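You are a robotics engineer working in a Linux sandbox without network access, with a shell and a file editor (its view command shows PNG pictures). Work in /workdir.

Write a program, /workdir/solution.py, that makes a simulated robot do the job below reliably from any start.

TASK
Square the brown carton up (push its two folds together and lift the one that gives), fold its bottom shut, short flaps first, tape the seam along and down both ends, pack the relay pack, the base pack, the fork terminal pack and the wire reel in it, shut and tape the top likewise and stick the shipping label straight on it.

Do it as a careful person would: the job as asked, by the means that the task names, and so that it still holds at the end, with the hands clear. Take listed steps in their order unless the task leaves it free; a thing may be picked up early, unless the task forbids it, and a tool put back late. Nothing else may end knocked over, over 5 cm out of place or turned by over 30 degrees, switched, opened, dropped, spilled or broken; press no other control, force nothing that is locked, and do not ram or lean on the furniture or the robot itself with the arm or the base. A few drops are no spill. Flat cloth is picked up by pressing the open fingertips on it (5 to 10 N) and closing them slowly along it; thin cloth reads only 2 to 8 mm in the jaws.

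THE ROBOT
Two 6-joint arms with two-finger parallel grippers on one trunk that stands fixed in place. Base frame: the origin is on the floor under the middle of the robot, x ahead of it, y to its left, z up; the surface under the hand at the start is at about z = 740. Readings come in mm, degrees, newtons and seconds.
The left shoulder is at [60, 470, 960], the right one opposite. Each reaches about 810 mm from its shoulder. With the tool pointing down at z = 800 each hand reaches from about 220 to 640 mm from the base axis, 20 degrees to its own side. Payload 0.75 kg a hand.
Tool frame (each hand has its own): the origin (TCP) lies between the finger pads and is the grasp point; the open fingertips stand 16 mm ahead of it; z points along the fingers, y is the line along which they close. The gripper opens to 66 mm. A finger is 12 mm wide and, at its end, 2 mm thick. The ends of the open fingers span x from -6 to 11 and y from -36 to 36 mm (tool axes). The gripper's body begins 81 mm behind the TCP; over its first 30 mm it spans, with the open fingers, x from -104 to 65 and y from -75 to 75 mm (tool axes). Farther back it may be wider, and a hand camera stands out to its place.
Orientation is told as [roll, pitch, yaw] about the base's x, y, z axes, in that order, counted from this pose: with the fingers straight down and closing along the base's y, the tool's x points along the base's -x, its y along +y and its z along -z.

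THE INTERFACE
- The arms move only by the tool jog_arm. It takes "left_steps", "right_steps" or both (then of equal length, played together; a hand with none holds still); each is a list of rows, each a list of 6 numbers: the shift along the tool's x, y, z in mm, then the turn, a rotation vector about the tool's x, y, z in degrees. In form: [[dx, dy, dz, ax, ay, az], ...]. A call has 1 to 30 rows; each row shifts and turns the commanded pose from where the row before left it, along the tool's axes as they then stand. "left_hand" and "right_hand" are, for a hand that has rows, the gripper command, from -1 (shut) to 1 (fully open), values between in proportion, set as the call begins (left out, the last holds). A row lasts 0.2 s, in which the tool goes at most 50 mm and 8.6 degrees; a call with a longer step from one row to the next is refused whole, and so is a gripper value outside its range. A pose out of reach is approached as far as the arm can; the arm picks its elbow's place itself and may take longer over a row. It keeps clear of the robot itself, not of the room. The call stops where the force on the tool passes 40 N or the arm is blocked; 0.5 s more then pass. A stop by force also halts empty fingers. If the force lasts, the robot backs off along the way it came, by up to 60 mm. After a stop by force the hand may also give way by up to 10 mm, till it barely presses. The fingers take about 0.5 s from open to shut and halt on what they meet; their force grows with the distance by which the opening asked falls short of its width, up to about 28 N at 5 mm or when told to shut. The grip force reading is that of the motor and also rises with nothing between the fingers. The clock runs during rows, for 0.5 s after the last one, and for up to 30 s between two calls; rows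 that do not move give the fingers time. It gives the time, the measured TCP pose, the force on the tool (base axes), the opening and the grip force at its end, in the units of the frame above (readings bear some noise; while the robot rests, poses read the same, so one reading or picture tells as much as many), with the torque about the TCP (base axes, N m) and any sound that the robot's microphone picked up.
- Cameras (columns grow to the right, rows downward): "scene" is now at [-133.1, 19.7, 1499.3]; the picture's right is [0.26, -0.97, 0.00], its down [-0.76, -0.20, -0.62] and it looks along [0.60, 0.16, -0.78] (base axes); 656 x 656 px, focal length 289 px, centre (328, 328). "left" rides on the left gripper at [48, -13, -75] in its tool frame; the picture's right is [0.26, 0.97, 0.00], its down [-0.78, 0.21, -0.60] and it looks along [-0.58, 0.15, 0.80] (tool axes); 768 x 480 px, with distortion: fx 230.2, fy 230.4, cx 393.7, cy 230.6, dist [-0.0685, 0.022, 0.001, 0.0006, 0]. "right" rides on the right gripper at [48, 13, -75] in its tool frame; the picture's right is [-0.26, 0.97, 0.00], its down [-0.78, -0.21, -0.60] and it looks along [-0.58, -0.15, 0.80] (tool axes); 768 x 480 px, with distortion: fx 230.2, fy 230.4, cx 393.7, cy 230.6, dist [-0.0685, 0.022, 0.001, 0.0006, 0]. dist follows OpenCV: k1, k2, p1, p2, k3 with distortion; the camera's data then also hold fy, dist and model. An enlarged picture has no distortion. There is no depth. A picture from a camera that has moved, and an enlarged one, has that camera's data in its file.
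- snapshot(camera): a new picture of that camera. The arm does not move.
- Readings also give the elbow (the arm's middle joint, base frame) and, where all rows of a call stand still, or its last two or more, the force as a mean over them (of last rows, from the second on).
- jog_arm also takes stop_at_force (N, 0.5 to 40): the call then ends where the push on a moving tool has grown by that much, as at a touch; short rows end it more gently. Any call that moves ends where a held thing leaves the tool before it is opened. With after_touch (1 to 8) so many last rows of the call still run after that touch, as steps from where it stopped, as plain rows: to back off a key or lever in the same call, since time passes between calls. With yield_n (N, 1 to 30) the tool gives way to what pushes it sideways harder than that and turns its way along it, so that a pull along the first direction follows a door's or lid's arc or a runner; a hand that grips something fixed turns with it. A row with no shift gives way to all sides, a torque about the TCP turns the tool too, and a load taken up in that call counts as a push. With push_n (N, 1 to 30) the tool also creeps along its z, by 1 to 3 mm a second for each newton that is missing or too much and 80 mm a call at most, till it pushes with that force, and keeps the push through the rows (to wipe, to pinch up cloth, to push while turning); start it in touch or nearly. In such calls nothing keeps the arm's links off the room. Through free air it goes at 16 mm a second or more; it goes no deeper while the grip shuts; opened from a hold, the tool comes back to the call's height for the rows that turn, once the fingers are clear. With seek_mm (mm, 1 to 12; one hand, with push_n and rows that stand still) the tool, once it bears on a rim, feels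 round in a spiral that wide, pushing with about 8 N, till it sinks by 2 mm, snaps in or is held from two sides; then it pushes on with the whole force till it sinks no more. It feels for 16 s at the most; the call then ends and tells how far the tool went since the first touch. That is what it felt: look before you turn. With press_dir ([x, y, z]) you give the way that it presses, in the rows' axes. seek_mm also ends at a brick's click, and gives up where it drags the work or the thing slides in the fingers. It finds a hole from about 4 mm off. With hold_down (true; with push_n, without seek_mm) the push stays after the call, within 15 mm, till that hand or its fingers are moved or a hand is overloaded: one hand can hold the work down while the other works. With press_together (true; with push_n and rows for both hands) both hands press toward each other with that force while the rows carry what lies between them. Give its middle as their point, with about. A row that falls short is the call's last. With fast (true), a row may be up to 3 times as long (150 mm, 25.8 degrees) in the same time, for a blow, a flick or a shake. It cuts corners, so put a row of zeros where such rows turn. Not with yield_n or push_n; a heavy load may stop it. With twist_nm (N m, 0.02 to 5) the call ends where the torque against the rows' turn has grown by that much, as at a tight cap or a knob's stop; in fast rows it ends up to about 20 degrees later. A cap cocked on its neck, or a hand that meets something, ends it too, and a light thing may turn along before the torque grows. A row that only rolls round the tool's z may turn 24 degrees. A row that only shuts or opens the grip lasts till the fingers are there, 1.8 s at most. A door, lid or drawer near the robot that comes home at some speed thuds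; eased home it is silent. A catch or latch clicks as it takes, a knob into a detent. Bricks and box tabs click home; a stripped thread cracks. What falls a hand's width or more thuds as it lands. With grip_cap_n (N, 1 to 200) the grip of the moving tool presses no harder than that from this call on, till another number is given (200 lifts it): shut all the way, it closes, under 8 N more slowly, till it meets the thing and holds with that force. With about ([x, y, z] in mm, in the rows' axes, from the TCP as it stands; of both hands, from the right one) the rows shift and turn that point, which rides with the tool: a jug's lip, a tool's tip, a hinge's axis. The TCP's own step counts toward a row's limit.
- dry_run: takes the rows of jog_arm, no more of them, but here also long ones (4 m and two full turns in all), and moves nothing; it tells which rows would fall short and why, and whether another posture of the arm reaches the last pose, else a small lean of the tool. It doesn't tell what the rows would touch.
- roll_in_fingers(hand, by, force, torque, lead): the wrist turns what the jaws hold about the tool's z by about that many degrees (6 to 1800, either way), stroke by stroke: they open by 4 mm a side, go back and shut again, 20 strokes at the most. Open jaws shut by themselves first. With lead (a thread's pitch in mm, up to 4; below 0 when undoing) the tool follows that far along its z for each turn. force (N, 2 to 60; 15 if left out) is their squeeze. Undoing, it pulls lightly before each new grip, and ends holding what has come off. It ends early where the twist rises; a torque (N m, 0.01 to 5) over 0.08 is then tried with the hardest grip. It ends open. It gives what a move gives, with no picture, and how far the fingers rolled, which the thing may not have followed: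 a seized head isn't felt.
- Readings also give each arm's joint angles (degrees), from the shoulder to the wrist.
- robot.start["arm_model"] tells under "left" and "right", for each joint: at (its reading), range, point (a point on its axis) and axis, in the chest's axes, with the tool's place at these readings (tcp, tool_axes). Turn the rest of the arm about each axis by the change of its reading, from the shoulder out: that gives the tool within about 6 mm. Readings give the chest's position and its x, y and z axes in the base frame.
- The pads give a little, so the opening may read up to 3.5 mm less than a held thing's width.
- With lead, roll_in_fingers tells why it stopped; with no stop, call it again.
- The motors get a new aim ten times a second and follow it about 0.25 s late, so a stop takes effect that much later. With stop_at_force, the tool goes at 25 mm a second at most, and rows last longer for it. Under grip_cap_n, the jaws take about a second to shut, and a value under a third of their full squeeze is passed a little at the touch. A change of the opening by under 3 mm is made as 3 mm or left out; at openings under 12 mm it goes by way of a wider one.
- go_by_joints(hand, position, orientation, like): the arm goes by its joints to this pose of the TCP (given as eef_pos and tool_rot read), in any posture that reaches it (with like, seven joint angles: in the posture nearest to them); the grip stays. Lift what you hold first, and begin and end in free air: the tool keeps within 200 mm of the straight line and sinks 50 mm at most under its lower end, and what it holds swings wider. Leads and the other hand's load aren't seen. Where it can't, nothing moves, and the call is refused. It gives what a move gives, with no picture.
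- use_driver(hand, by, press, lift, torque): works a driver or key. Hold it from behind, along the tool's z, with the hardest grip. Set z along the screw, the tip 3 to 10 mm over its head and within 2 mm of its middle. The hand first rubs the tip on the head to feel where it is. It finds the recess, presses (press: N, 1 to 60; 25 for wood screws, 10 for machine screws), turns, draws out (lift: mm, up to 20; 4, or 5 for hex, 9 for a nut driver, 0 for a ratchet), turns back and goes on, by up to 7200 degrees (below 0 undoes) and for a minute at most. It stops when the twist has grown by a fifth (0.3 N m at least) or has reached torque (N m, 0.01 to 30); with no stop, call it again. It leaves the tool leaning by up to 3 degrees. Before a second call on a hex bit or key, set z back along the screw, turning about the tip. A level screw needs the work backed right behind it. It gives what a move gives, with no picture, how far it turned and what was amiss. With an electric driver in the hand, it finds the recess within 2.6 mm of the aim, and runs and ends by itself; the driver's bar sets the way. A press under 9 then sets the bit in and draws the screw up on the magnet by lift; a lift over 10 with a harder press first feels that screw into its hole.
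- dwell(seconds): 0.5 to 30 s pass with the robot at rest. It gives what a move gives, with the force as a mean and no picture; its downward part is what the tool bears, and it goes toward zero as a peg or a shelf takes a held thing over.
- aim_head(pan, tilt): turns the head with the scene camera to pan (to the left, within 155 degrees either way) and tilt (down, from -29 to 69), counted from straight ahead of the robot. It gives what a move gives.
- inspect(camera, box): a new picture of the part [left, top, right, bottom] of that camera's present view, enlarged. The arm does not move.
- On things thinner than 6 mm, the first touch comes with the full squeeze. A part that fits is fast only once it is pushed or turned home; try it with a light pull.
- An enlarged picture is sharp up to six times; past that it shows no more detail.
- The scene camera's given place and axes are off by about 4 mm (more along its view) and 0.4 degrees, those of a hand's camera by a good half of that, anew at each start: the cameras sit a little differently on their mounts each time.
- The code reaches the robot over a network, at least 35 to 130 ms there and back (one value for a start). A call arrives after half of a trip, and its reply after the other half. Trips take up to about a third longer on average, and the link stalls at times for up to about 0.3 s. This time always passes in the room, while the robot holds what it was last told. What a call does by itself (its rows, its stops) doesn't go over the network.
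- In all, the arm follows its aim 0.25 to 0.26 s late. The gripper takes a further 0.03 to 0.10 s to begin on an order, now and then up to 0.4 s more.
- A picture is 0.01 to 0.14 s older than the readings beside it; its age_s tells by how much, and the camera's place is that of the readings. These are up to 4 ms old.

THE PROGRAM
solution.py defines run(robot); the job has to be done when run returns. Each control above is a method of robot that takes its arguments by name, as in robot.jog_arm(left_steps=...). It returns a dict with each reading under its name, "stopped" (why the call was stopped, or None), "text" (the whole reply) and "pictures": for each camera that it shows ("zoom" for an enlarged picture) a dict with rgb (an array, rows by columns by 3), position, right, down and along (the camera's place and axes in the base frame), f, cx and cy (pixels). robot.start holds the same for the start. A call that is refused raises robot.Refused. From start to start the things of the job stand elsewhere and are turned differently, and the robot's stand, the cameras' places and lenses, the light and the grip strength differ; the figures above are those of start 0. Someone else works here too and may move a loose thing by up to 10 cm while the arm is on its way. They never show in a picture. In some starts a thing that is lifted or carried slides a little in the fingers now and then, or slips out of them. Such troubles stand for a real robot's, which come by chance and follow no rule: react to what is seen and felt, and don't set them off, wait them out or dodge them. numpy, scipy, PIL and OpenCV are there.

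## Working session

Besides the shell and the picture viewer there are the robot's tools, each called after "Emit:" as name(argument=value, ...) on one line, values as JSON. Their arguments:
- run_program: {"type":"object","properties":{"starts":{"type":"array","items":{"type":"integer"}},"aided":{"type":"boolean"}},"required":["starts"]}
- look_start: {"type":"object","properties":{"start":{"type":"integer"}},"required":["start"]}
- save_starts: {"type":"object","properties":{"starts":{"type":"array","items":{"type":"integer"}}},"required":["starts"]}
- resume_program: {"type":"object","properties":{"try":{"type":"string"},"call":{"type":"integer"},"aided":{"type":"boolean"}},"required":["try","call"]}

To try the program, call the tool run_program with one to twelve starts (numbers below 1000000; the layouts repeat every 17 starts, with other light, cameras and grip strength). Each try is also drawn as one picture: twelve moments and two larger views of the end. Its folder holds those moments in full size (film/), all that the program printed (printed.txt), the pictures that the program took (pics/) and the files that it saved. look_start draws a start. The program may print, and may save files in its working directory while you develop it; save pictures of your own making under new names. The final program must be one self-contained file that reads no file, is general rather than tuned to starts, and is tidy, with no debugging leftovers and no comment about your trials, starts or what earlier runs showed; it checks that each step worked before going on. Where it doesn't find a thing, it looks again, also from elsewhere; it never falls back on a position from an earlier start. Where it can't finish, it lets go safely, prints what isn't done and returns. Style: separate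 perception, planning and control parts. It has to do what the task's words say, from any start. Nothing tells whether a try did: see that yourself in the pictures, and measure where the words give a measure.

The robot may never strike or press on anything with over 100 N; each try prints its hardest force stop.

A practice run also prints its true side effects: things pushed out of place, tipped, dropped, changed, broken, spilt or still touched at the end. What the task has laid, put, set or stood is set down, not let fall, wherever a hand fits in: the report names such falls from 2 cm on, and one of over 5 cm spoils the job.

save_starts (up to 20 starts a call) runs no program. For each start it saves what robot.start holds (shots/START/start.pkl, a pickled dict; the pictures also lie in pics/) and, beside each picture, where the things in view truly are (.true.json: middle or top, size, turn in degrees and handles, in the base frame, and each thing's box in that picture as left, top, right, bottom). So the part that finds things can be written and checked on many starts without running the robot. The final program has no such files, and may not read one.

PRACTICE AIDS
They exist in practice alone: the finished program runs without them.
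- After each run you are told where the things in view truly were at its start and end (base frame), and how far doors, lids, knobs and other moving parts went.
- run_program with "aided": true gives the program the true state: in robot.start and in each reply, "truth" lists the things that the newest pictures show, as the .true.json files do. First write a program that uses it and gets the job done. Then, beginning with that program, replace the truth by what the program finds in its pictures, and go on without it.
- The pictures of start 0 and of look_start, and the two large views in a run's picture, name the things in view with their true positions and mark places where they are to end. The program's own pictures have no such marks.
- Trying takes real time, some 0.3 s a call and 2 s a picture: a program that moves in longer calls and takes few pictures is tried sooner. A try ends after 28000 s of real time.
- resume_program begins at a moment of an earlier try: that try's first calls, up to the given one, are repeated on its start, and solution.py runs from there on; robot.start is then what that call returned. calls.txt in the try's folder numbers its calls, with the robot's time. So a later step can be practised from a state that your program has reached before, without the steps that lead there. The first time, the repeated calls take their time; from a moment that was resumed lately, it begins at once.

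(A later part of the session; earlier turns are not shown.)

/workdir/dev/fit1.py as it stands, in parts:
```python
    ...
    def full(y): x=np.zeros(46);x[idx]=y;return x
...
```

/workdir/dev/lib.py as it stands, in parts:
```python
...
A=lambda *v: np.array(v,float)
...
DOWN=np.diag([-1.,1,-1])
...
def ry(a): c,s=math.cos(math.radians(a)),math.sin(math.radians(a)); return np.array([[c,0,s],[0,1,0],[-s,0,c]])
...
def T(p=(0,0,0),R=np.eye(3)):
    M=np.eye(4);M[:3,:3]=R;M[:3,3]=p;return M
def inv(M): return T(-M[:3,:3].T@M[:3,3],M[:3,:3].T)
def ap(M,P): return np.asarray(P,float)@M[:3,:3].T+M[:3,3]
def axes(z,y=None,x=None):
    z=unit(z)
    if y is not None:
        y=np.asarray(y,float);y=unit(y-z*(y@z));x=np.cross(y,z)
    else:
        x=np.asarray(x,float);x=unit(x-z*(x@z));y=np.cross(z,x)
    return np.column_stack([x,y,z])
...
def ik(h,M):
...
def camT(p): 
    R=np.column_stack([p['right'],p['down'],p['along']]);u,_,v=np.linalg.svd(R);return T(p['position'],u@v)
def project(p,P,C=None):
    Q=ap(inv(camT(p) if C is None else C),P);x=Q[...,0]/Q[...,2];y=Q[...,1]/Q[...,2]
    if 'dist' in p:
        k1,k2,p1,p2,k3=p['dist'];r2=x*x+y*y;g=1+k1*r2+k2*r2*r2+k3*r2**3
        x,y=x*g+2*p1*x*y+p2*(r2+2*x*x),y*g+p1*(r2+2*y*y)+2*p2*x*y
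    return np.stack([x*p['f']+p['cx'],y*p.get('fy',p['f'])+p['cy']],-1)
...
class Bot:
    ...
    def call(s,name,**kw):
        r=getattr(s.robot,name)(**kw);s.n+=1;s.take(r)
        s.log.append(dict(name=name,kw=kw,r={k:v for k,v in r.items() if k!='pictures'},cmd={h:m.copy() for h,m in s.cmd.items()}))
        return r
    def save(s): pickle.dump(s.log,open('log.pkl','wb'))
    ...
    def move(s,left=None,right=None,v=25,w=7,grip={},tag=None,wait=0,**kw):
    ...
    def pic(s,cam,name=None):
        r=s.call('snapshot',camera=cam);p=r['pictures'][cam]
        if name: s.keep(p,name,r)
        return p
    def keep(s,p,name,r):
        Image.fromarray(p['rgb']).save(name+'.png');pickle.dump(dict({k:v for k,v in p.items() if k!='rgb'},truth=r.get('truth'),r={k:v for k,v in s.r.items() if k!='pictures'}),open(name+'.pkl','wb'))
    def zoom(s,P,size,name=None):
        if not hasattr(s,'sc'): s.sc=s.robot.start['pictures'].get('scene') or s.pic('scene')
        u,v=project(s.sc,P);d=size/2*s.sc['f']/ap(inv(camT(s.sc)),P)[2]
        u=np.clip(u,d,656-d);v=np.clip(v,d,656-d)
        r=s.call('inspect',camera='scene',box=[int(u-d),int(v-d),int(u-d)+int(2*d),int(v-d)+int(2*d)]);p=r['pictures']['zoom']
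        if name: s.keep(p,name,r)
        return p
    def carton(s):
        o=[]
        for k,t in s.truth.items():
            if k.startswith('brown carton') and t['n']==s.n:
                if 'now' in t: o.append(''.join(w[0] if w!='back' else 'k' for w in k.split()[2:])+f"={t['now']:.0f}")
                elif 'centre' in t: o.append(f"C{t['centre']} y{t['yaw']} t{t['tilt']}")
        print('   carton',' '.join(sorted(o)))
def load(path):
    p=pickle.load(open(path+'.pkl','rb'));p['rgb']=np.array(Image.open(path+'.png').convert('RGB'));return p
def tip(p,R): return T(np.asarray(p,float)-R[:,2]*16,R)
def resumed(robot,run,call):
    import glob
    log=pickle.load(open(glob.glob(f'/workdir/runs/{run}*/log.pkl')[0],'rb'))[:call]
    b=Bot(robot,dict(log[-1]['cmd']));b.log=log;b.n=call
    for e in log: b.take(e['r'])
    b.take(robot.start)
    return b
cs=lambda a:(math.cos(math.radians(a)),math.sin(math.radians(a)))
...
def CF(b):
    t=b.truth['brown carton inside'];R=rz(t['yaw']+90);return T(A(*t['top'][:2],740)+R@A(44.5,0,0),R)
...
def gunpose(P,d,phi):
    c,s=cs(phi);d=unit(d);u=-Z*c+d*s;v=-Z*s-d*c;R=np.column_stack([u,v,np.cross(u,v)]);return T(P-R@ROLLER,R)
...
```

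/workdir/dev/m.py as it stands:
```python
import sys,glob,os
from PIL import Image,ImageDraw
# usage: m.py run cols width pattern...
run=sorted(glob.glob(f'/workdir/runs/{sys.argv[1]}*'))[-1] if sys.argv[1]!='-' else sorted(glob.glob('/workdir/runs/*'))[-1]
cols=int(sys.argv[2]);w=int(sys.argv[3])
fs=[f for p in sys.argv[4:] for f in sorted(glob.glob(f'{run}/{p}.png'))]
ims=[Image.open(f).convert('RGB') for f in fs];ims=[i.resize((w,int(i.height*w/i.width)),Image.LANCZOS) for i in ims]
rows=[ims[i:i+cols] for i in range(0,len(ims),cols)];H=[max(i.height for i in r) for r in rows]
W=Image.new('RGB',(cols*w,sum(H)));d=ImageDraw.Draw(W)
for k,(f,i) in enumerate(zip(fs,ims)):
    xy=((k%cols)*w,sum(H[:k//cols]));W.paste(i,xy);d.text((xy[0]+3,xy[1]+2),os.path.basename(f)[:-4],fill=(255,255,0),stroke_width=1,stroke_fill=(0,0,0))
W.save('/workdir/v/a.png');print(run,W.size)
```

Emit:
resume_program(try="014_start10", call=26, aided=true)

```text
start 10: the program ran to its end; ended at 62 s after 5 calls; force stops 0; side effects: spares carton left is still touched; spares gun is still touched; picture: runs/015_start10/film.png
truly, at the start (base frame, mm): brown carton middle [475.0, -16.0, 742.0], turned -96.0 degrees; relay pack middle [403.0, 147.0, 759.0], turned -83.0 degrees; brown carton inside top [430.0, -11.0, 818.0], turned -96.0 degrees; base pack middle [348.0, 294.0, 757.0], turned -166.0 degrees; fork terminal pack middle [436.0, 254.0, 755.0], turned -13.0 degrees; wire reel middle [490.0, 353.0, 758.0], turned 61.0 degrees; shipping label middle [575.0, 216.0, 815.0], turned -96.0 degrees; brown carton front bottom flap middle [386.0, -6.0, 742.0], turned to 0.0 degrees (shut 90.0, open 0.0); brown carton left bottom flap middle [394.0, 28.0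, 748.0], turned to 0.0 degrees (shut 90.0, open 0.0); brown carton back bottom flap middle [371.0, -156.0, 751.0], turned to 0.0 degrees (shut 90.0, open 0.0); brown carton left wall middle [479.0, 19.0, 748.0], turned to 2.0 degrees (shut 90.0, open 0.0); brown carton back wall middle [459.0, -165.0, 751.0], turned to 178.0 degrees (shut 90.0, open 0.0); label feeder middle [601.0, 214.0, 777.0], turned -96.0 degrees; brown carton left top flap middle [563.0, 10.0, 748.0], turned to 0.0 degrees (shut 90.0, open 0.0); brown carton front top flap middle [563.0, -25.0, 742.0], turned to 0.0 degrees (shut 90.0, open 0.0); brown carton back top flap middle [547.0, -174.0, 751.0], turned to 0.0 degrees (shut 90.0, open 0.0)
truly, at the end (base frame, mm): brown carton middle [478.0, -20.0, 742.0], turned -96.0 degrees; relay pack middle [403.0, 147.0, 759.0], turned -83.0 degrees; brown carton inside top [433.0, -15.0, 818.0], turned -96.0 degrees; base pack middle [348.0, 294.0, 757.0], turned -166.0 degrees; fork terminal pack middle [436.0, 254.0, 755.0], turned -13.0 degrees; wire reel middle [490.0, 353.0, 758.0], turned 61.0 degrees; shipping label middle [575.0, 216.0, 815.0], turned -96.0 degrees; brown carton left wall middle [481.0, 15.0, 748.0], turned to 2.0 degrees (shut 90.0, open 0.0); red tape gun middle [443.0, -232.0, 975.0], turned -131.0 degrees; brown carton left bottom flap middle [397.0, 24.0, 748.0], turned to 0.0 degrees (shut 90.0, open 0.0); brown carton left top flap middle [566.0, 6.0, 748.0], turned to 0.0 degrees (shut 90.0, open 0.0); brown carton front bottom flap middle [389.0, -11.0, 742.0], turned to 0.1 degrees (shut 90.0, open 0.0); brown carton front top flap middle [566.0, -29.0, 742.0], turned to 0.0 degrees (shut 90.0, open 0.0);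 label feeder middle [601.0, 214.0, 777.0], turned -96.0 degrees; brown carton back wall middle [462.0, -169.0, 751.0], turned to 178.0 degrees (shut 90.0, open 0.0); brown carton back bottom flap middle [373.0, -160.0, 751.0], turned to 0.5 degrees (shut 90.0, open 0.0)
truly, parts that move: brown carton front bottom flap turns from 90 (shut) to 0 (open) degrees: 0 at the start, 0 to 0.1 on the way, 0.1 at the end; brown carton left bottom flap turns from 90 (shut) to 0 (open) degrees: 0 at the start, 0 to 0 on the way, 0 at the end; brown carton back bottom flap turns from 90 (shut) to 0 (open) degrees: 0 at the start, 0 to 0.5 on the way, 0.5 at the end; brown carton left wall turns from 90 (shut) to 0 (open) degrees: 2 at the start, 2 to 2 on the way, 2 at the end; brown carton back wall turns from 90 (shut) to 0 (open) degrees: 178 at the start, 178 to 178 on the way, 178 at the end; brown carton left top flap turns from 90 (shut) to 0 (open) degrees: 0 at the start, 0 to 0 on the way, 0 at the end; brown carton front top flap turns from 90 (shut) to 0 (open) degrees: 0 at the start, 0 to 0 on the way, 0 at the end; brown carton back top flap turns from 90 (shut) to 0 (open) degrees: 0 at the start, 0 to 0 on the way, 0 at the end
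#28 side t62 r p[ 432.  -218.  1025.8] e[ -0.3  -1.2 -11.7] re[-0.2  1.4  0.2] F[10.7  4.9 -3.7] o21.9
```

```bash
cd /workdir && python dev/m.py - 3 600 't?'
```

```text
/workdir/runs/015_start10 (1800, 600)
```

View /workdir/v/a.png

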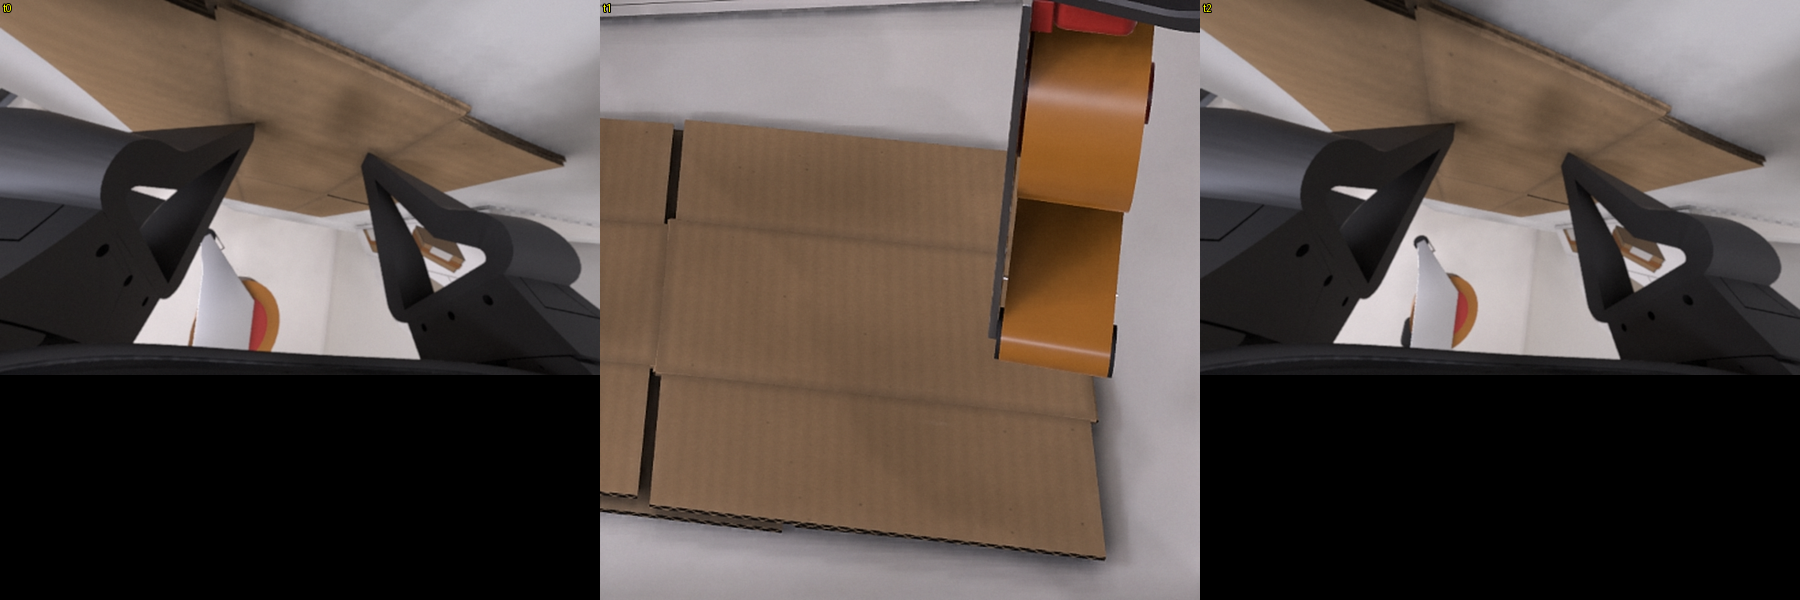

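```bash
cd /workdir && cat >> dev/lib.py <<'EOF'
def hzoom(b,h,P,size,name):
    p=b.pic(h);u,v=project(p,P);d=max(20,size/2*p['f']/ap(inv(camT(p)),P)[2])
    u=np.clip(u,d,768-d);v=np.clip(v,d,480-d)
    r=b.call('inspect',camera=h,box=[int(u-d),int(v-d),int(u-d)+int(2*d),int(v-d)+int(2*d)]);p=r['pictures']['zoom']
    b.keep(p,name,r);return p
EOF
cat > solution.py <<'EOF'
import sys; sys.path.insert(0,'/workdir/dev')
from lib import *
def run(robot):
    b=resumed(robot,'014',26)
    try:
        H=T((-46,-17,-8),ry(-39)@DOWN)
        d=A(*cs(160),0);P=lambda s,z:A(470,-130,z)+d*s;g=lambda s,z,phi:gunpose(P(s,z),d,phi)@H
        k=0
        for s,z,phi in ((0,800,35),(0,750,35),(0,750,50),(0,750,35),(30,750,20),(60,800,0)):
            print(ik('right',g(s,z,phi))[:1])
            b.move(right=g(s,z,phi),v=5,w=3,tag=f'{s} {z} {phi}');hzoom(b,'left',P(s,max(z,762)),120,f't{k}');k+=1
        b.move(right=T((0,-100,30))@b.cmd['right'],v=5,tag='side')
        b.zoom(A(440,-170,790),300,f't9')
    finally: b.save()
EOF
```

```text
(no output)
```

Emit:
resume_program(try="014_start10", call=26, aided=true)

```text
start 10: the program ran to its end; ended at 89 s after 22 calls; force stops 0; side effects: spares carton left is still touched; spares gun is still touched; picture: runs/016_start10/film.png
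truly, at the start (base frame, mm): brown carton middle [475.0, -16.0, 742.0], turned -96.0 degrees; relay pack middle [403.0, 147.0, 759.0], turned -83.0 degrees; brown carton inside top [430.0, -11.0, 818.0], turned -96.0 degrees; base pack middle [348.0, 294.0, 757.0], turned -166.0 degrees; fork terminal pack middle [436.0, 254.0, 755.0], turned -13.0 degrees; wire reel middle [490.0, 353.0, 758.0], turned 61.0 degrees; shipping label middle [575.0, 216.0, 815.0], turned -96.0 degrees; brown carton front bottom flap middle [386.0, -6.0, 742.0], turned to 0.0 degrees (shut 90.0, open 0.0); brown carton left bottom flap middle [394.0, 28.0, 748.0], turned to 0.0 degrees (shut 90.0, open 0.0); brown carton back bottom flap middle [371.0, -156.0, 751.0], turned to 0.0 degrees (shut 90.0, open 0.0); brown carton left wall middle [479.0, 19.0, 748.0], turned to 2.0 degrees (shut 90.0, open 0.0); brown carton back wall middle [459.0, -165.0, 751.0], turned to 178.0 degrees (shut 90.0, open 0.0); label feeder middle [601.0, 214.0, 777.0], turned -96.0 degrees; brown carton left top flap middle [563.0, 10.0, 748.0], turned to 0.0 degrees (shut 90.0, open 0.0); brown carton front top flap middle [563.0, -25.0, 742.0], turned to 0.0 degrees (shut 90.0, open 0.0); brown carton back top flap middle [547.0, -174.0, 751.0], turned to 0.0 degrees (shut 90.0, open 0.0)
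truly, at the end (base frame, mm): brown carton middle [478.0, -21.0, 742.0], turned -96.0 degrees; relay pack middle [403.0, 147.0, 759.0], turned -83.0 degrees; brown carton inside top [433.0, -16.0, 818.0], turned -96.0 degrees; base pack middle [348.0, 294.0, 757.0], turned -166.0 degrees; fork terminal pack middle [436.0, 254.0, 755.0], turned -13.0 degrees; wire reel middle [490.0, 353.0, 758.0], turned 61.0 degrees; shipping label middle [575.0, 216.0, 815.0], turned -96.0 degrees; brown carton left wall middle [481.0, 14.0, 748.0], turned to 2.0 degrees (shut 90.0, open 0.0); red tape gun middle [453.0, -227.0, 936.0], turned -148.0 degrees; brown carton left bottom flap middle [397.0, 24.0, 748.0], turned to 0.0 degrees (shut 90.0, open 0.0); brown carton left top flap middle [566.0, 5.0, 748.0], turned to 0.0 degrees (shut 90.0, open 0.0); brown carton front bottom flap middle [389.0, -11.0, 742.0], turned to 0.1 degrees (shut 90.0, open 0.0); brown carton front top flap middle [566.0, -30.0, 742.0], turned to 0.0 degrees (shut 90.0, open 0.0); label feeder middle [601.0, 214.0, 777.0], turned -96.0 degrees; brown carton back wall middle [461.0, -170.0, 751.0], turned to 178.0 degrees (shut 90.0, open 0.0); brown carton back bottom flap middle [373.0, -160.0, 751.0], turned to 0.5 degrees (shut 90.0, open 0.0)
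truly, parts that move: brown carton front bottom flap turns from 90 (shut) to 0 (open) degrees: 0 at the start, 0 to 0.1 on the way, 0.1 at the end; brown carton left bottom flap turns from 90 (shut) to 0 (open) degrees: 0 at the start, 0 to 0 on the way, 0 at the end; brown carton back bottom flap turns from 90 (shut) to 0 (open) degrees: 0 at the start, 0 to 0.5 on the way, 0.5 at the end; brown carton left wall turns from 90 (shut) to 0 (open) degrees: 2 at the start, 2 to 2 on the way, 2 at the end; brown carton back wall turns from 90 (shut) to 0 (open) degrees: 178 at the start, 178 to 178 on the way, 178 at the end; brown carton left top flap turns from 90 (shut) to 0 (open) degrees: 0 at the start, 0 to 0 on the way, 0 at the end; brown carton front top flap turns from 90 (shut) to 0 (open) degrees: 0 at the start, 0 to 0 on the way, 0 at the end; brown carton back top flap turns from 90 (shut) to 0 (open) degrees: 0 at the start, 0 to 0.7 on the way, 0.5 at the end
[array([ 13.2,  53.1,  47.6,  60.3,  77.4, 126.9])]
#28 0 800 35 t67 r p[ 596.4 -166.5  922.9] e[ -4.3   2.6 -10.6] re[-0.3  0.3  1. ] F[-21.   -3.8  -3.8] o21.6
[array([ 13.2,  56.8,  50.2,  61.7,  74.4, 121.3])]
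#31 0 750 35 t70 r p[ 605.  -168.8  895.2] e[ 4.3  0.3 11.7] re[ 1.7  0.8 -0.8] F[ 3.5 -0.3  7.2] o22.1
[]
  ! 34 ['right hand out of reach, approached as far as the arm can: row 7 (row 7: joint 2 at its end (1 is at the shoulder); short by 5.0 mm and 1.0 degrees)']
#34 0 750 50 t72 r p[ 622.  -172.1  885.1] e[0. 0. 0.] re[0. 0. 0.] F[-12.9  -2.7  12.1] o22.1
[array([ 13.2,  56.8,  50.2,  61.7,  74.4, 121.3])]
#37 0 750 35 t74 r p[ 609.  -175.6  887.9] e[ 8.3 -6.5  4.4] re[ 1.1  1.5 -2.2] F[14.5  1.8 14. ] o22.5
[array([ 19.5,  35.8,  81.2,  62.8,  55.9, 104.6])]
#40 30 750 20 t78 r p[ 544.5 -154.2  904.8] e[ 8.8 -8.8 -9.4] re[-0.1  2.3 -2.7] F[13.8  1.   8.6] o25.1
[array([ 32. ,  12.7, 102.1,  56.8,  34.9, 102.4])]
#43 60 800 0 t84 r p[ 445.7 -115.2  951.8] e[ -3.5  -1.3 -35.7] re[-3.4  2.7  1. ] F[11.5  6.5 -6.1] o22.3
#46 side t89 r p[ 445.8 -211.3  987.6] e[ -3.4   2.6 -29.9] re[-2.8  2.9  1. ] F[10.3  4.8 -5.1] o22.3
```

```bash
cd /workdir && python dev/m.py - 4 450 't?'
```

```text
/workdir/runs/016_start10 (1800, 731)
```

View /workdir/v/a.png

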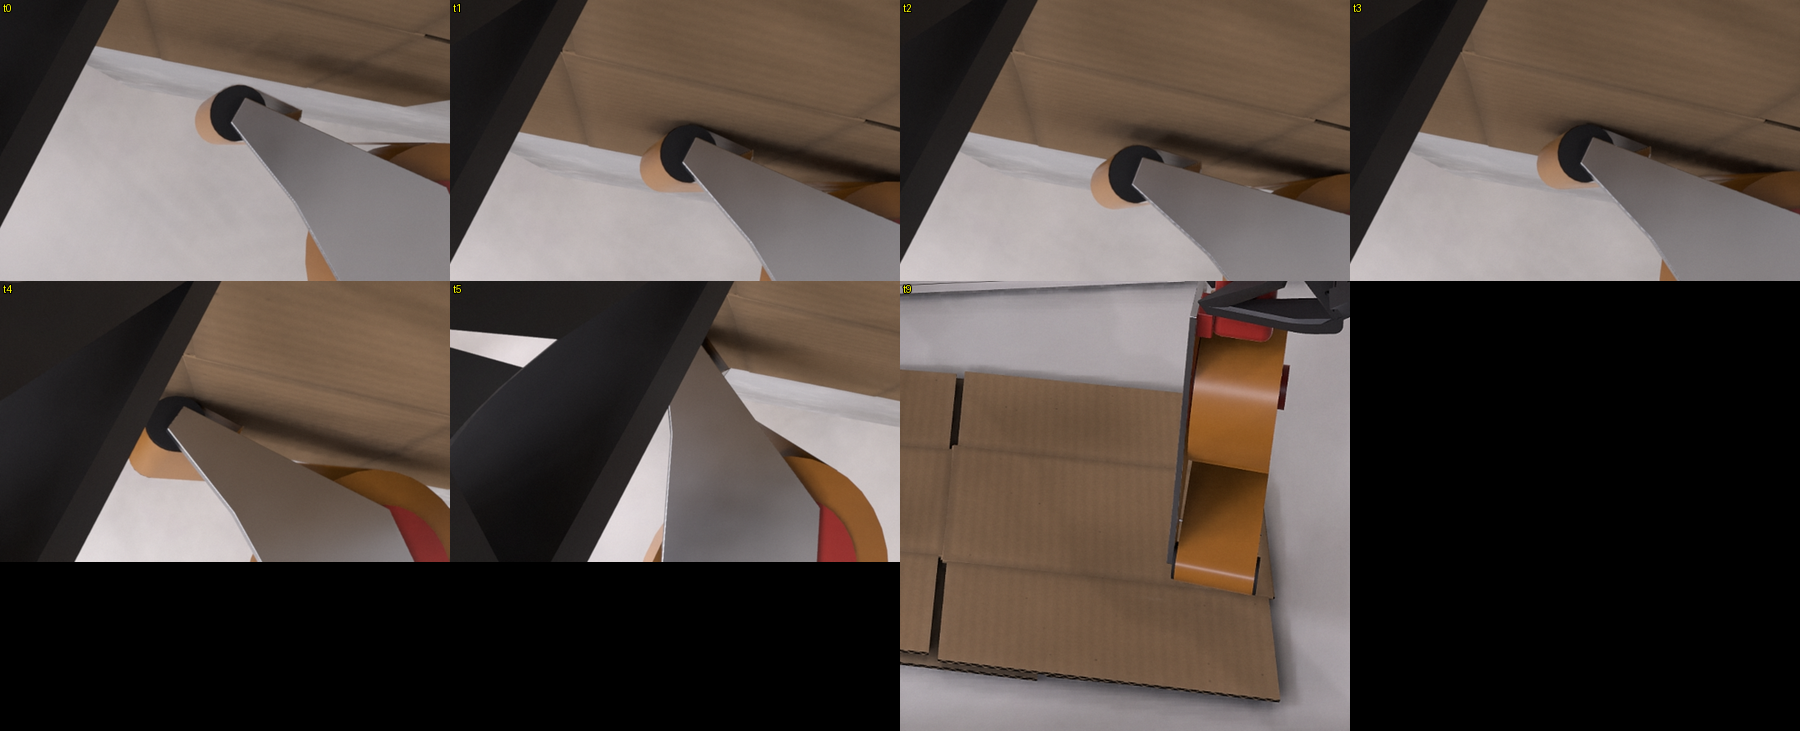

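```bash
cd /workdir && cat > solution.py <<'EOF'
import sys; sys.path.insert(0,'/workdir/dev')
from lib import *
def run(robot):
    b=resumed(robot,'014',26)
    try:
        H=T((-46,-17,-8),ry(-39)@DOWN)
        b.move(left=[T((0,30,80))@b.cmd['left'],T((-30,130,110))@b.cmd['left']])
        d=A(*cs(174),0);P=lambda s,z:A(481,15,z)+d*s;g=lambda s,z,phi:gunpose(P(s,z),d,phi)@H
        k=0
        for s,z,phi in ((5,820,0),(5,745,0),(25,745,0),(45,745,0),(80,745,0),(90,830,0)):
            print(ik('right',g(s,z,phi))[:1])
            b.move(right=g(s,z,phi),v=8,w=3,tag=f'{s} {z} {phi}');hzoom(b,'left',P(s,max(z,762)),160,f't{k}');k+=1
        b.move(right=T((0,-60,0))@b.cmd['right'],v=5,tag='side')
        b.zoom(A(440,0,790),300,f't9')
    finally: b.save()
EOF
```

```text
(no output)
```

Emit:
resume_program(try="014_start10", call=26, aided=true)

```text
start 10: the program ran to its end; ended at 80 s after 22 calls; force stops 0; side effects: spares gun is still touched; picture: runs/017_start10/film.png
truly, at the start (base frame, mm): brown carton middle [475.0, -16.0, 742.0], turned -96.0 degrees; relay pack middle [403.0, 147.0, 759.0], turned -83.0 degrees; brown carton inside top [430.0, -11.0, 818.0], turned -96.0 degrees; base pack middle [348.0, 294.0, 757.0], turned -166.0 degrees; fork terminal pack middle [436.0, 254.0, 755.0], turned -13.0 degrees; wire reel middle [490.0, 353.0, 758.0], turned 61.0 degrees; shipping label middle [575.0, 216.0, 815.0], turned -96.0 degrees; brown carton front bottom flap middle [386.0, -6.0, 742.0], turned to 0.0 degrees (shut 90.0, open 0.0); brown carton left bottom flap middle [394.0, 28.0, 748.0], turned to 0.0 degrees (shut 90.0, open 0.0); brown carton back bottom flap middle [371.0, -156.0, 751.0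], turned to 0.0 degrees (shut 90.0, open 0.0); brown carton left wall middle [479.0, 19.0, 748.0], turned to 2.0 degrees (shut 90.0, open 0.0); brown carton back wall middle [459.0, -165.0, 751.0], turned to 178.0 degrees (shut 90.0, open 0.0); label feeder middle [601.0, 214.0, 777.0], turned -96.0 degrees; brown carton left top flap middle [563.0, 10.0, 748.0], turned to 0.0 degrees (shut 90.0, open 0.0); brown carton front top flap middle [563.0, -25.0, 742.0], turned to 0.0 degrees (shut 90.0, open 0.0); brown carton back top flap middle [547.0, -174.0, 751.0], turned to 0.0 degrees (shut 90.0, open 0.0)
truly, at the end (base frame, mm): brown carton middle [475.0, -18.0, 742.0], turned -95.0 degrees; relay pack middle [403.0, 147.0, 759.0], turned -83.0 degrees; brown carton inside top [431.0, -13.0, 818.0], turned -95.0 degrees; base pack middle [348.0, 294.0, 757.0], turned -166.0 degrees; fork terminal pack middle [436.0, 254.0, 755.0], turned -13.0 degrees; wire reel middle [490.0, 353.0, 758.0], turned 61.0 degrees; shipping label middle [575.0, 216.0, 815.0], turned -96.0 degrees; red tape gun middle [441.0, -45.0, 946.0], turned -114.0 degrees; label feeder middle [601.0, 214.0, 777.0], turned -96.0 degrees; brown carton left bottom flap middle [394.0, 25.0, 748.0], turned to 0.4 degrees (shut 90.0, open 0.0); brown carton left wall middle [479.0, 17.0, 748.0], turned to 2.0 degrees (shut 90.0, open 0.0); brown carton front bottom flap middle [387.0, -9.0, 742.0], turned to 0.0 degrees (shut 90.0, open 0.0); brown carton left top flap middle [563.0, 9.0, 748.0], turned to 0.0 degrees (shut 90.0, open 0.0); brown carton front top flap middle [564.0, -26.0, 742.0], turned to 0.0 degrees (shut 90.0, open 0.0); brown carton back bottom flap middle [373.0, -158.0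, 751.0], turned to 0.5 degrees (shut 90.0, open 0.0); brown carton back wall middle [461.0, -167.0, 751.0], turned to 178.0 degrees (shut 90.0, open 0.0)
truly, parts that move: brown carton front bottom flap turns from 90 (shut) to 0 (open) degrees: 0 at the start, 0 to 0.1 on the way, 0 at the end; brown carton left bottom flap turns from 90 (shut) to 0 (open) degrees: 0 at the start, 0 to 0.4 on the way, 0.4 at the end; brown carton back bottom flap turns from 90 (shut) to 0 (open) degrees: 0 at the start, 0 to 0.5 on the way, 0.5 at the end; brown carton left wall turns from 90 (shut) to 0 (open) degrees: 2 at the start, 2 to 2 on the way, 2 at the end; brown carton back wall turns from 90 (shut) to 0 (open) degrees: 178 at the start, 178 to 178 on the way, 178 at the end; brown carton left top flap turns from 90 (shut) to 0 (open) degrees: 0 at the start, 0 to 0 on the way, 0 at the end; brown carton front top flap turns from 90 (shut) to 0 (open) degrees: 0 at the start, 0 to 0 on the way, 0 at the end; brown carton back top flap turns from 90 (shut) to 0 (open) degrees: 0 at the start, 0 to 0 on the way, 0 at the end
[array([ 37.6,  43.5,  47.2,  42.1,  57.1, 120.4])]
#28 5 820 0 t66 r p[511.1  14.6 997.6] e[-0.6 -5.2 -9.9] re[-0.7  0.8  0. ] F[-16.2 -12.3  -6.8] o21.6
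[array([ 37.6,  46. ,  56.9,  48.8,  48.4, 109.4])]
#31 5 745 0 t68 r p[515.6  22.2 957.1] e[ 3.9  2.4 24.6] re[ 2.6  0.  -0.9] F[ 4.3  3.6 11.3] o21.9
[array([ 39.1,  42.6,  63.3,  50.4,  45.4, 107.6])]
#34 25 745 0 t70 r p[501.9  21.5 957. ] e[10.1 -0.4 24.5] re[ 3.  -0.4 -1.5] F[ 9.7  5.7 12. ] o21.6
[array([ 40.6,  39.5,  69. ,  52. ,  42.6, 106. ])]
#37 45 745 0 t72 r p[483.   24.3 957. ] e[11.1  0.3 24.5] re[ 2.9 -0.4 -1.5] F[ 8.8  6.3 12.6] o21.6
[array([ 43.6,  34.9,  77.4,  54.6,  38.2, 103.9])]
#40 80 745 0 t73 r p[447.3  28.9 956.6] e[10.2  1.2 24.1] re[ 2.9 -0.3 -1.6] F[ 8.2  5.  12.2] o21.6
[array([ 44.5,  28.6,  71.2,  43.7,  45.7, 118.8])]
#43 90 830 0 t76 r p[428.4  23.9 989.1] e[  1.3  -4.8 -28.4] re[-2.1  2.1  0.1] F[  1.2   0.9 -11.1] o21.6
#46 side t80 r p[426.5 -31.3 999.3] e[ -0.6  -0.  -18.2] re[-1.2  1.6  0.3] F[11.9 10.5 -4.5] o21.6
```

```bash
cd /workdir && python dev/m.py - 4 450 't?'
```

```text
/workdir/runs/017_start10 (1800, 731)
```

View /workdir/v/a.png

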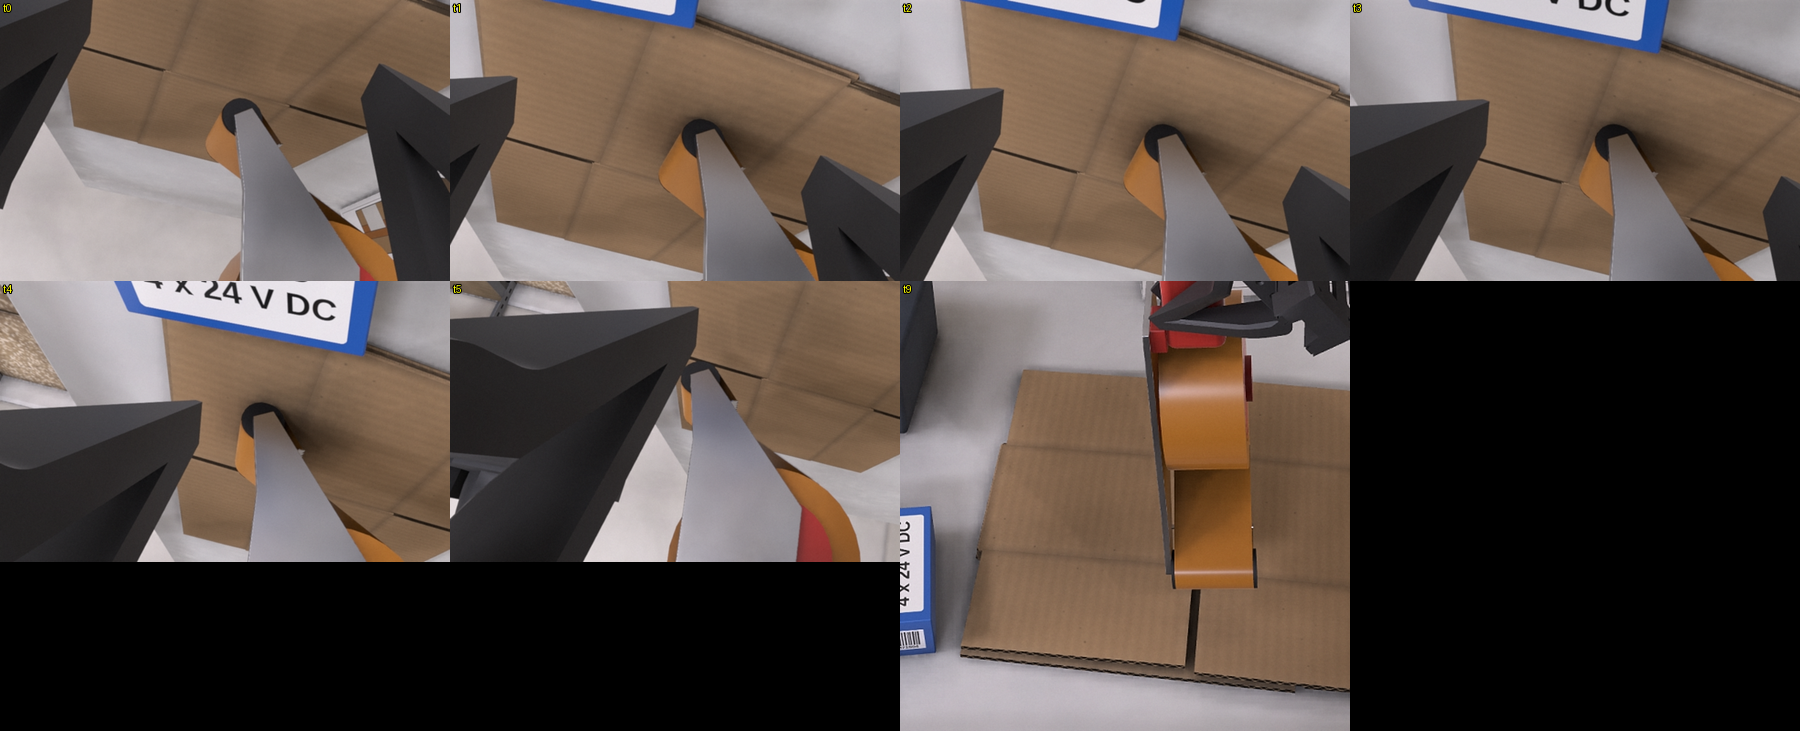

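```bash
cd /workdir && for r in 008 009 010; do echo == $r; cat runs/${r}*/solution.py | tail -n +3; grep -E "carton|!" runs/${r}*/printed.txt | cut -c1-200 | tail -22; done
```

```text
== 008
def run(robot):
    b=resumed(robot,'006',8)
    try:
        C=CF(b)
        RL=axes((0,-.7,-.7),x=(0,0,-1))
        RR=axes((0,.5,-.86),x=(0,0,-1))
        b.move(right=C@tip((0,-225,3),RR),v=4,tag='in');C=CF(b)
        rr=lambda a:150-30*max(0,1-a/70)
        b.move(right=[C@tip((0,-110-rr(a)*cs(a)[0],3+rr(a)*cs(a)[1]),RR) for a in range(5,76,10)],v=6,tag='up');b.carton()
        b.move(right=C@tip((0,-300,120),RR),v=10);b.pic('scene');b.carton();C=CF(b)
        def V(a,r): return C@tip((0,-110-r*cs(a)[0],3+r*cs(a)[1]),axes((0,cs(15+a*.4)[0],-cs(15+a*.4)[1]),x=(-1,0,0)))
        for top in (120,135,150,165):
            a0=180-b.truth['brown carton back wall']['now'];C=CF(b)
            b.move(right=[V(a0,190),V(a0,148)],grip={'right':26},v=12)
            b.move(right=[V(a,143) for a in np.linspace(a0,max(a0,75),5)],v=10,tag='75');b.carton()
            if top==120: b.move(left=T((0,120,150))@b.cmd['left'])
            for t in (100,top):
                b.move(right=[V(a,143) for a in np.linspace(max(a0,75) if t==100 else 100,t,5)],v=10,tag='over');b.carton()
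            b.zoom(A(400,0,800),600,f'b{top}')
            b.move(right=[V(a,160) for a in np.linspace(top,50,8)]+[V(50,220)],v=15,tag='back');b.carton()
    finally: b.save()
   carton C[431.0, -18.0, 742.0] y-97.0 t0 fbf=0 ftf=0 kbf=-0 ktf=-0 kw=104 lbf=-0 ltf=-0 lw=76
   carton C[432.0, -17.0, 742.0] y-97.0 t0 fbf=0 ftf=0 kw=156 lbf=-0 ltf=-0 lw=24 rbf=-0
   carton C[434.0, -19.0, 744.0] y-96.0 t1 fbf=0 ftf=0 kbf=0 ktf=0 kw=116 lbf=-0 ltf=-0 lw=64 rbf=-0
   carton C[437.0, 60.0, 753.0] y-95.0 t6 fbf=0 ftf=-0 kbf=0 ktf=0 kw=132 lbf=-0 ltf=3 lw=48 rbf=-0
   carton C[443.0, 56.0, 742.0] y-93.0 t0 ftf=1 kbf=0 ktf=0 kw=102 lbf=-0 ltf=5 lw=78 rbf=-0
   carton C[434.0, 62.0, 756.0] y-96.0 t7 fbf=0 ftf=1 ktf=0 kw=136 lbf=-0 ltf=2 lw=44 rbf=-0 rw=44
   carton C[433.0, 62.0, 742.0] y-97.0 t0 fbf=0 ftf=1 kbf=0 ktf=0 kw=153 lbf=-0 ltf=1 lw=27 rw=27
   carton C[433.0, 62.0, 742.0] y-97.0 t0 fbf=0 ftf=1 kbf=0 ktf=0 kw=153 lbf=-0 ltf=1 lw=27 rw=27
   carton C[433.0, 62.0, 742.0] y-97.0 t0 fbf=0 ftf=1 kbf=0 ktf=0 kw=153 lbf=-0 ltf=1 lw=27
   carton C[433.0, 62.0, 742.0] y-97.0 t0 fbf=0 ftf=1 ktf=0 kw=153 lbf=-0 ltf=1 lw=27 rtf=-0
   carton C[437.0, 61.0, 745.0] y-96.0 t1 ftf=0 kbf=0 ktf=0 kw=120 lbf=-0 ltf=4 lw=60 rbf=-0 rtf=-0
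   carton C[430.0, 10.0, 742.0] y-97.0 t0 kbf=0 ktf=0 kw=66 lbf=-0 ltf=1 lw=114 rbf=-0 rtf=-0
   carton C[459.0, 28.0, 757.0] y-94.0 t8 kbf=0 ktf=-6 kw=45 lbf=-0 ltf=10 lw=135 rbf=-0 rtf=-0
   carton C[468.0, 41.0, 756.0] y-93.0 t7 ktf=-10 kw=45 lbf=-0 ltf=16 lw=135 rbf=-0 rtf=-0 rw=135
   carton C[468.0, 41.0, 756.0] y-93.0 t7 ktf=-9 kw=45 lbf=-0 ltf=15 lw=135 rbf=-0 rtf=-0 rw=135
   carton C[440.0, 36.0, 742.0] y-99.0 t0 ktf=-1 kw=71 lbf=-0 ltf=4 lw=109 rbf=-0 rtf=-0 rw=109
   carton C[463.0, 28.0, 752.0] y-93.0 t5 ktf=-6 kw=45 lbf=-0 ltf=10 lw=135 rbf=-0 rtf=-0 rw=135
   carton C[464.0, 29.0, 752.0] y-93.0 t5 ktf=-7 kw=45 lbf=-0 ltf=11 lw=135 rbf=-0 rtf=-0 rw=135
== 009
def run(robot):
    b=resumed(robot,'008',31)
    try:
        b.move(right=[T((-20,-40,20))@b.cmd['right'],T((-40,-160,40))@b.cmd['right'],T((-40,-260,40))@b.cmd['right']],grip={'right':50},v=8,tag='back');b.carton()
        b.move(left=T((0,80,50))@b.cmd['left']);b.carton()
        b.call('dwell',seconds=20);b.carton()
    finally: b.save()
   carton C[445.0, 16.0, 742.0] y-99.0 t0 fbf=1 ftf=0 lbf=-0 ltf=1 lw=80 rbf=-0 rtf=-0 rw=80
   carton C[445.0, 16.0, 742.0] y-99.0 t0 kw=100 lbf=-0 ltf=1 lw=80 rbf=-0 rtf=-0 rw=80
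   carton C[445.0, 16.0, 742.0] y-99.0 t0 kw=100 lbf=-0 ltf=1 lw=80 rbf=-0 rtf=-0 rw=80
== 010
def run(robot):
    b=Bot(robot)
    try:
        b.move(right=T((350,-420,1050),DOWN));b.pic('right')
        t=b.truth['red tape gun'];G=T(t['centre'],rz(t['yaw']))
        H=T((-55,-17,0),DOWN)
        for i,(p,R) in enumerate([((60,-30,110),DOWN),((140,-50,70),DOWN@ry(15))]):
            b.move(right=G@T(p,R));p=b.pic('right',f'g{i}')
        u,v=project(p,ap(G,(135,-45,20)));r=b.call('inspect',camera='right',box=[int(u-70),max(0,int(v-70)),int(u+70),max(0,int(v-70))+140]);b.keep(r['pictures']['zoom'],'g2',r)
        b.move(right=[G@T((0,0,90))@H,G@H],grip={'right':55},v=12,tag='at')
        b.move(grip={'right':0},wait=3,tag='shut')
        for z in (15,40,150):
            b.move(right=G@T((0,0,z))@H,v=8,tag='lift');print(b.truth['red tape gun'],b.r['right_moment'])
        b.pic('right','g3');b.pic('scene');b.zoom(ap(G,(0,0,150)),500,'g4');print(b.truth['red tape gun'])
        b.call('dwell',seconds=10);print(b.truth['red tape gun'])
    finally: b.save()
  ! 5 ['right hand out of reach, approached as far as the arm can: row 4 (row 4: joint 2 at its end (1 is at the shoulder); short by 4.0 mm and 1.0 degrees)']
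```

```bash
cd /workdir && python - <<'EOF'
import json,glob
import numpy as np,cv2
W=np.full((3*420,6*330,3),255,np.uint8)
for s in range(17):
    th={}
    for f in glob.glob(f'shots/{s}/pics/*.true.json'):
        for t in json.load(open(f))['things']: th[t['name']]=t
    im=np.full((420,330,3),245,np.uint8)
    k=.25
    px=lambda x,y:(int((500-y)*k),int((900-x)*k))
    im=np.full((210,330,3),245,np.uint8)
    def box(c,sz,yaw,col,off=(0,0)):
        a=np.radians(yaw);R=np.array([[np.cos(a),-np.sin(a)],[np.sin(a),np.cos(a)]])
        P=[np.array(c[:2])+R@(np.array([i*sz[0]/2,j*sz[1]/2])+off) for i,j in((1,1),(1,-1),(-1,-1),(-1,1))]
        cv2.fillPoly(im,[np.array([px(*p) for p in P])],col,cv2.LINE_AA)
    for x in range(200,900,100): cv2.line(im,px(x,500),px(x,-820),(210,210,210) if x!=400 else (150,150,150))
    for y in range(-800,500,100): cv2.line(im,px(900,y),px(60,y),(210,210,210) if y else (150,150,150))
    t=th['brown carton inside'];box(t['top'],(251,370),t['yaw']+90,(80,120,160),(44.5,-75))
    for n,col in (('relay pack',(200,50,0)),('base pack',(0,150,0)),('fork terminal pack',(0,0,200)),('wire reel',(0,200,220)),('label feeder',(60,60,60)),('red tape gun',(80,80,255))):
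        if n in th: box(th[n]['centre'],th[n]['size'],th[n]['yaw'],col)
    cv2.putText(im,str(s),(5,20),0,.6,(0,0,0),1)
    if s==0: print(list(th))
    W[(s//5)*215:(s//5)*215+210,(s%5)*335:(s%5)*335+330]=im
cv2.imwrite('v/lay.png',W[:860,:1675])
EOF
```

```text
['brown carton', 'relay pack', 'brown carton inside', 'base pack', 'fork terminal pack', 'wire reel', 'shipping label', 'brown carton left bottom flap', 'brown carton left wall', 'brown carton front bottom flap', 'brown carton back bottom flap', 'brown carton back wall', 'brown carton left top flap', 'brown carton front top flap', 'brown carton back top flap', 'label feeder']
```

View /workdir/v/lay.png

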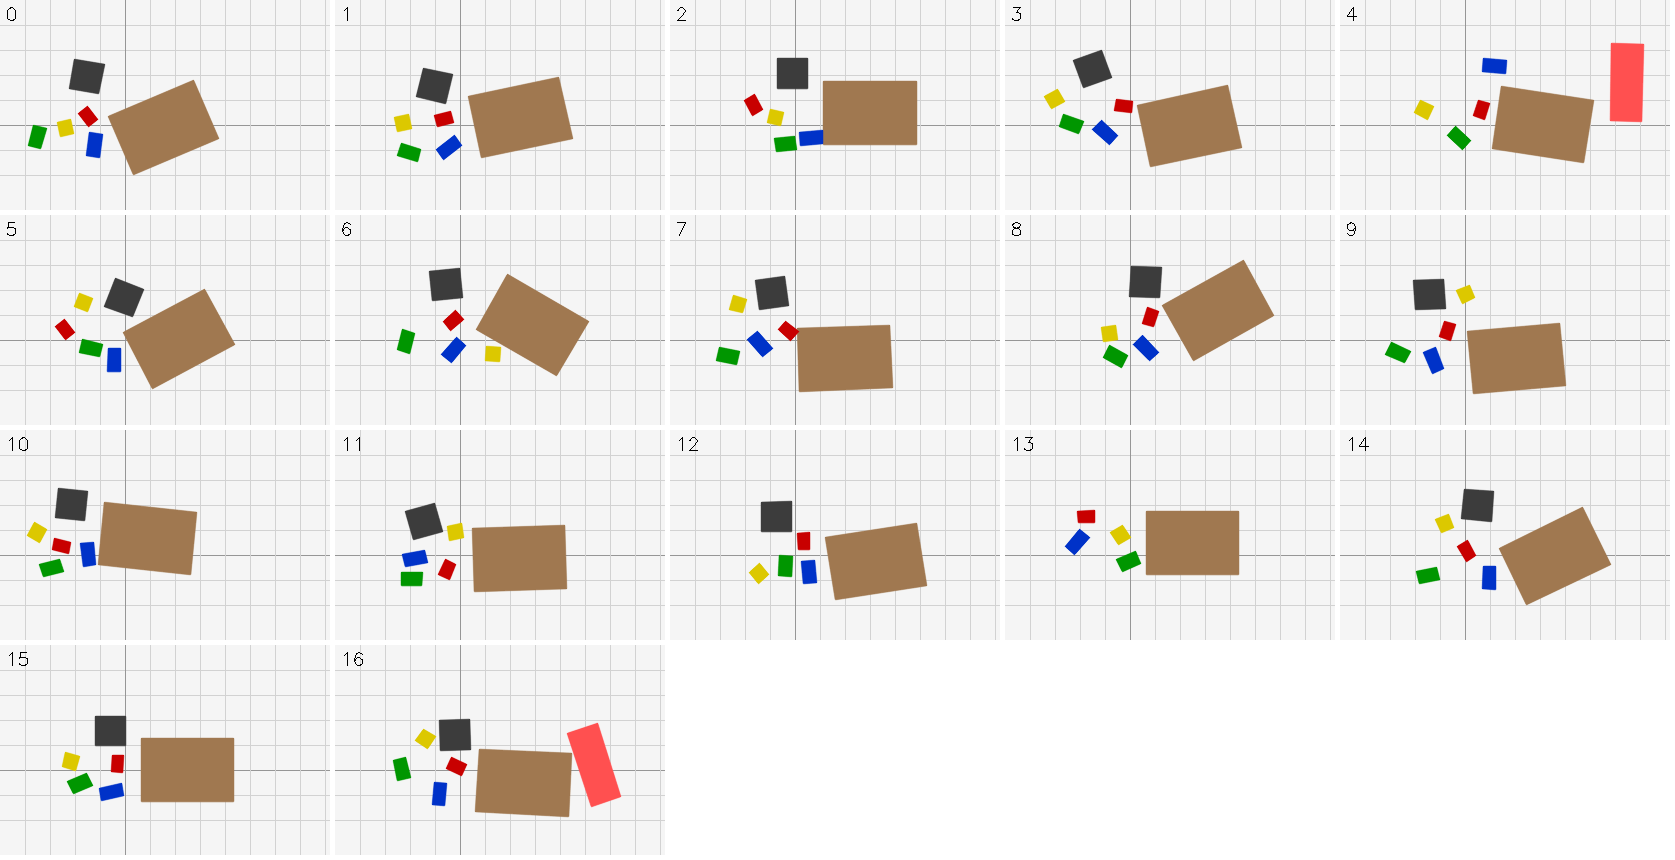

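```bash
cd /workdir && cat > solution.py <<'EOF'
import sys; sys.path.insert(0,'/workdir/dev')
from lib import *
def run(robot):
    b=Bot(robot)
    try:
        C=CF(b)
        RL=axes((0,-.5,-.86),x=(0,0,-1))
        def RR(t): return axes((0,cs(t)[0],-cs(t)[1]),x=(-1,0,0))
        def V(a,r,t): return C@tip((0,-110-r*cs(a)[0],3+r*cs(a)[1]),RR(t))
        b.move(left=C@tip((0,118,120),RL),right=C@tip((0,-275,120),RR(45)),grip={'left':50,'right':18},tag='pre')
        b.move(left=C@tip((0,118,0),RL),right=C@tip((0,-275,7),RR(45)),v=12,tag='down')
        b.zoom(A(400,-250,780),480,'a0')
        b.move(right=C@tip((0,-222,8),RR(45)),v=5,tag='in');b.carton();C=CF(b)
        b.zoom(A(400,-250,780),480,'a1')
        rr=lambda a:150-20-15*max(0,1-a/50)
        b.move(right=[V(a,rr(a),45) for a in range(5,31,5)],v=6,tag='up');b.carton()
        b.zoom(A(400,-250,780),480,'a2')
        b.move(right=[V(a,rr(a),45) for a in range(35,71,5)],v=6,tag='up');b.carton()
        b.zoom(A(400,-250,780),480,'a3')
        b.move(left=[C@tip((0,135,40),RL),C@tip((0,240,200),RL)],v=15);b.carton()
        for top in (90,110,135):
            b.move(right=[V(a,rr(a),45+(a-70)*.35) for a in range(top-20,top+1,5)],v=6,tag='over');b.carton()
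        b.zoom(A(400,-150,780),480,'a4')
        b.move(right=[V(a,160,45+(a-70)*.35) for a in range(130,59,-10)]+[V(60,220,45)],v=10,tag='back');b.carton()
        b.zoom(A(400,-150,780),480,'a5');b.carton()
    finally: b.save()
EOF
```

```text
(no output)
```

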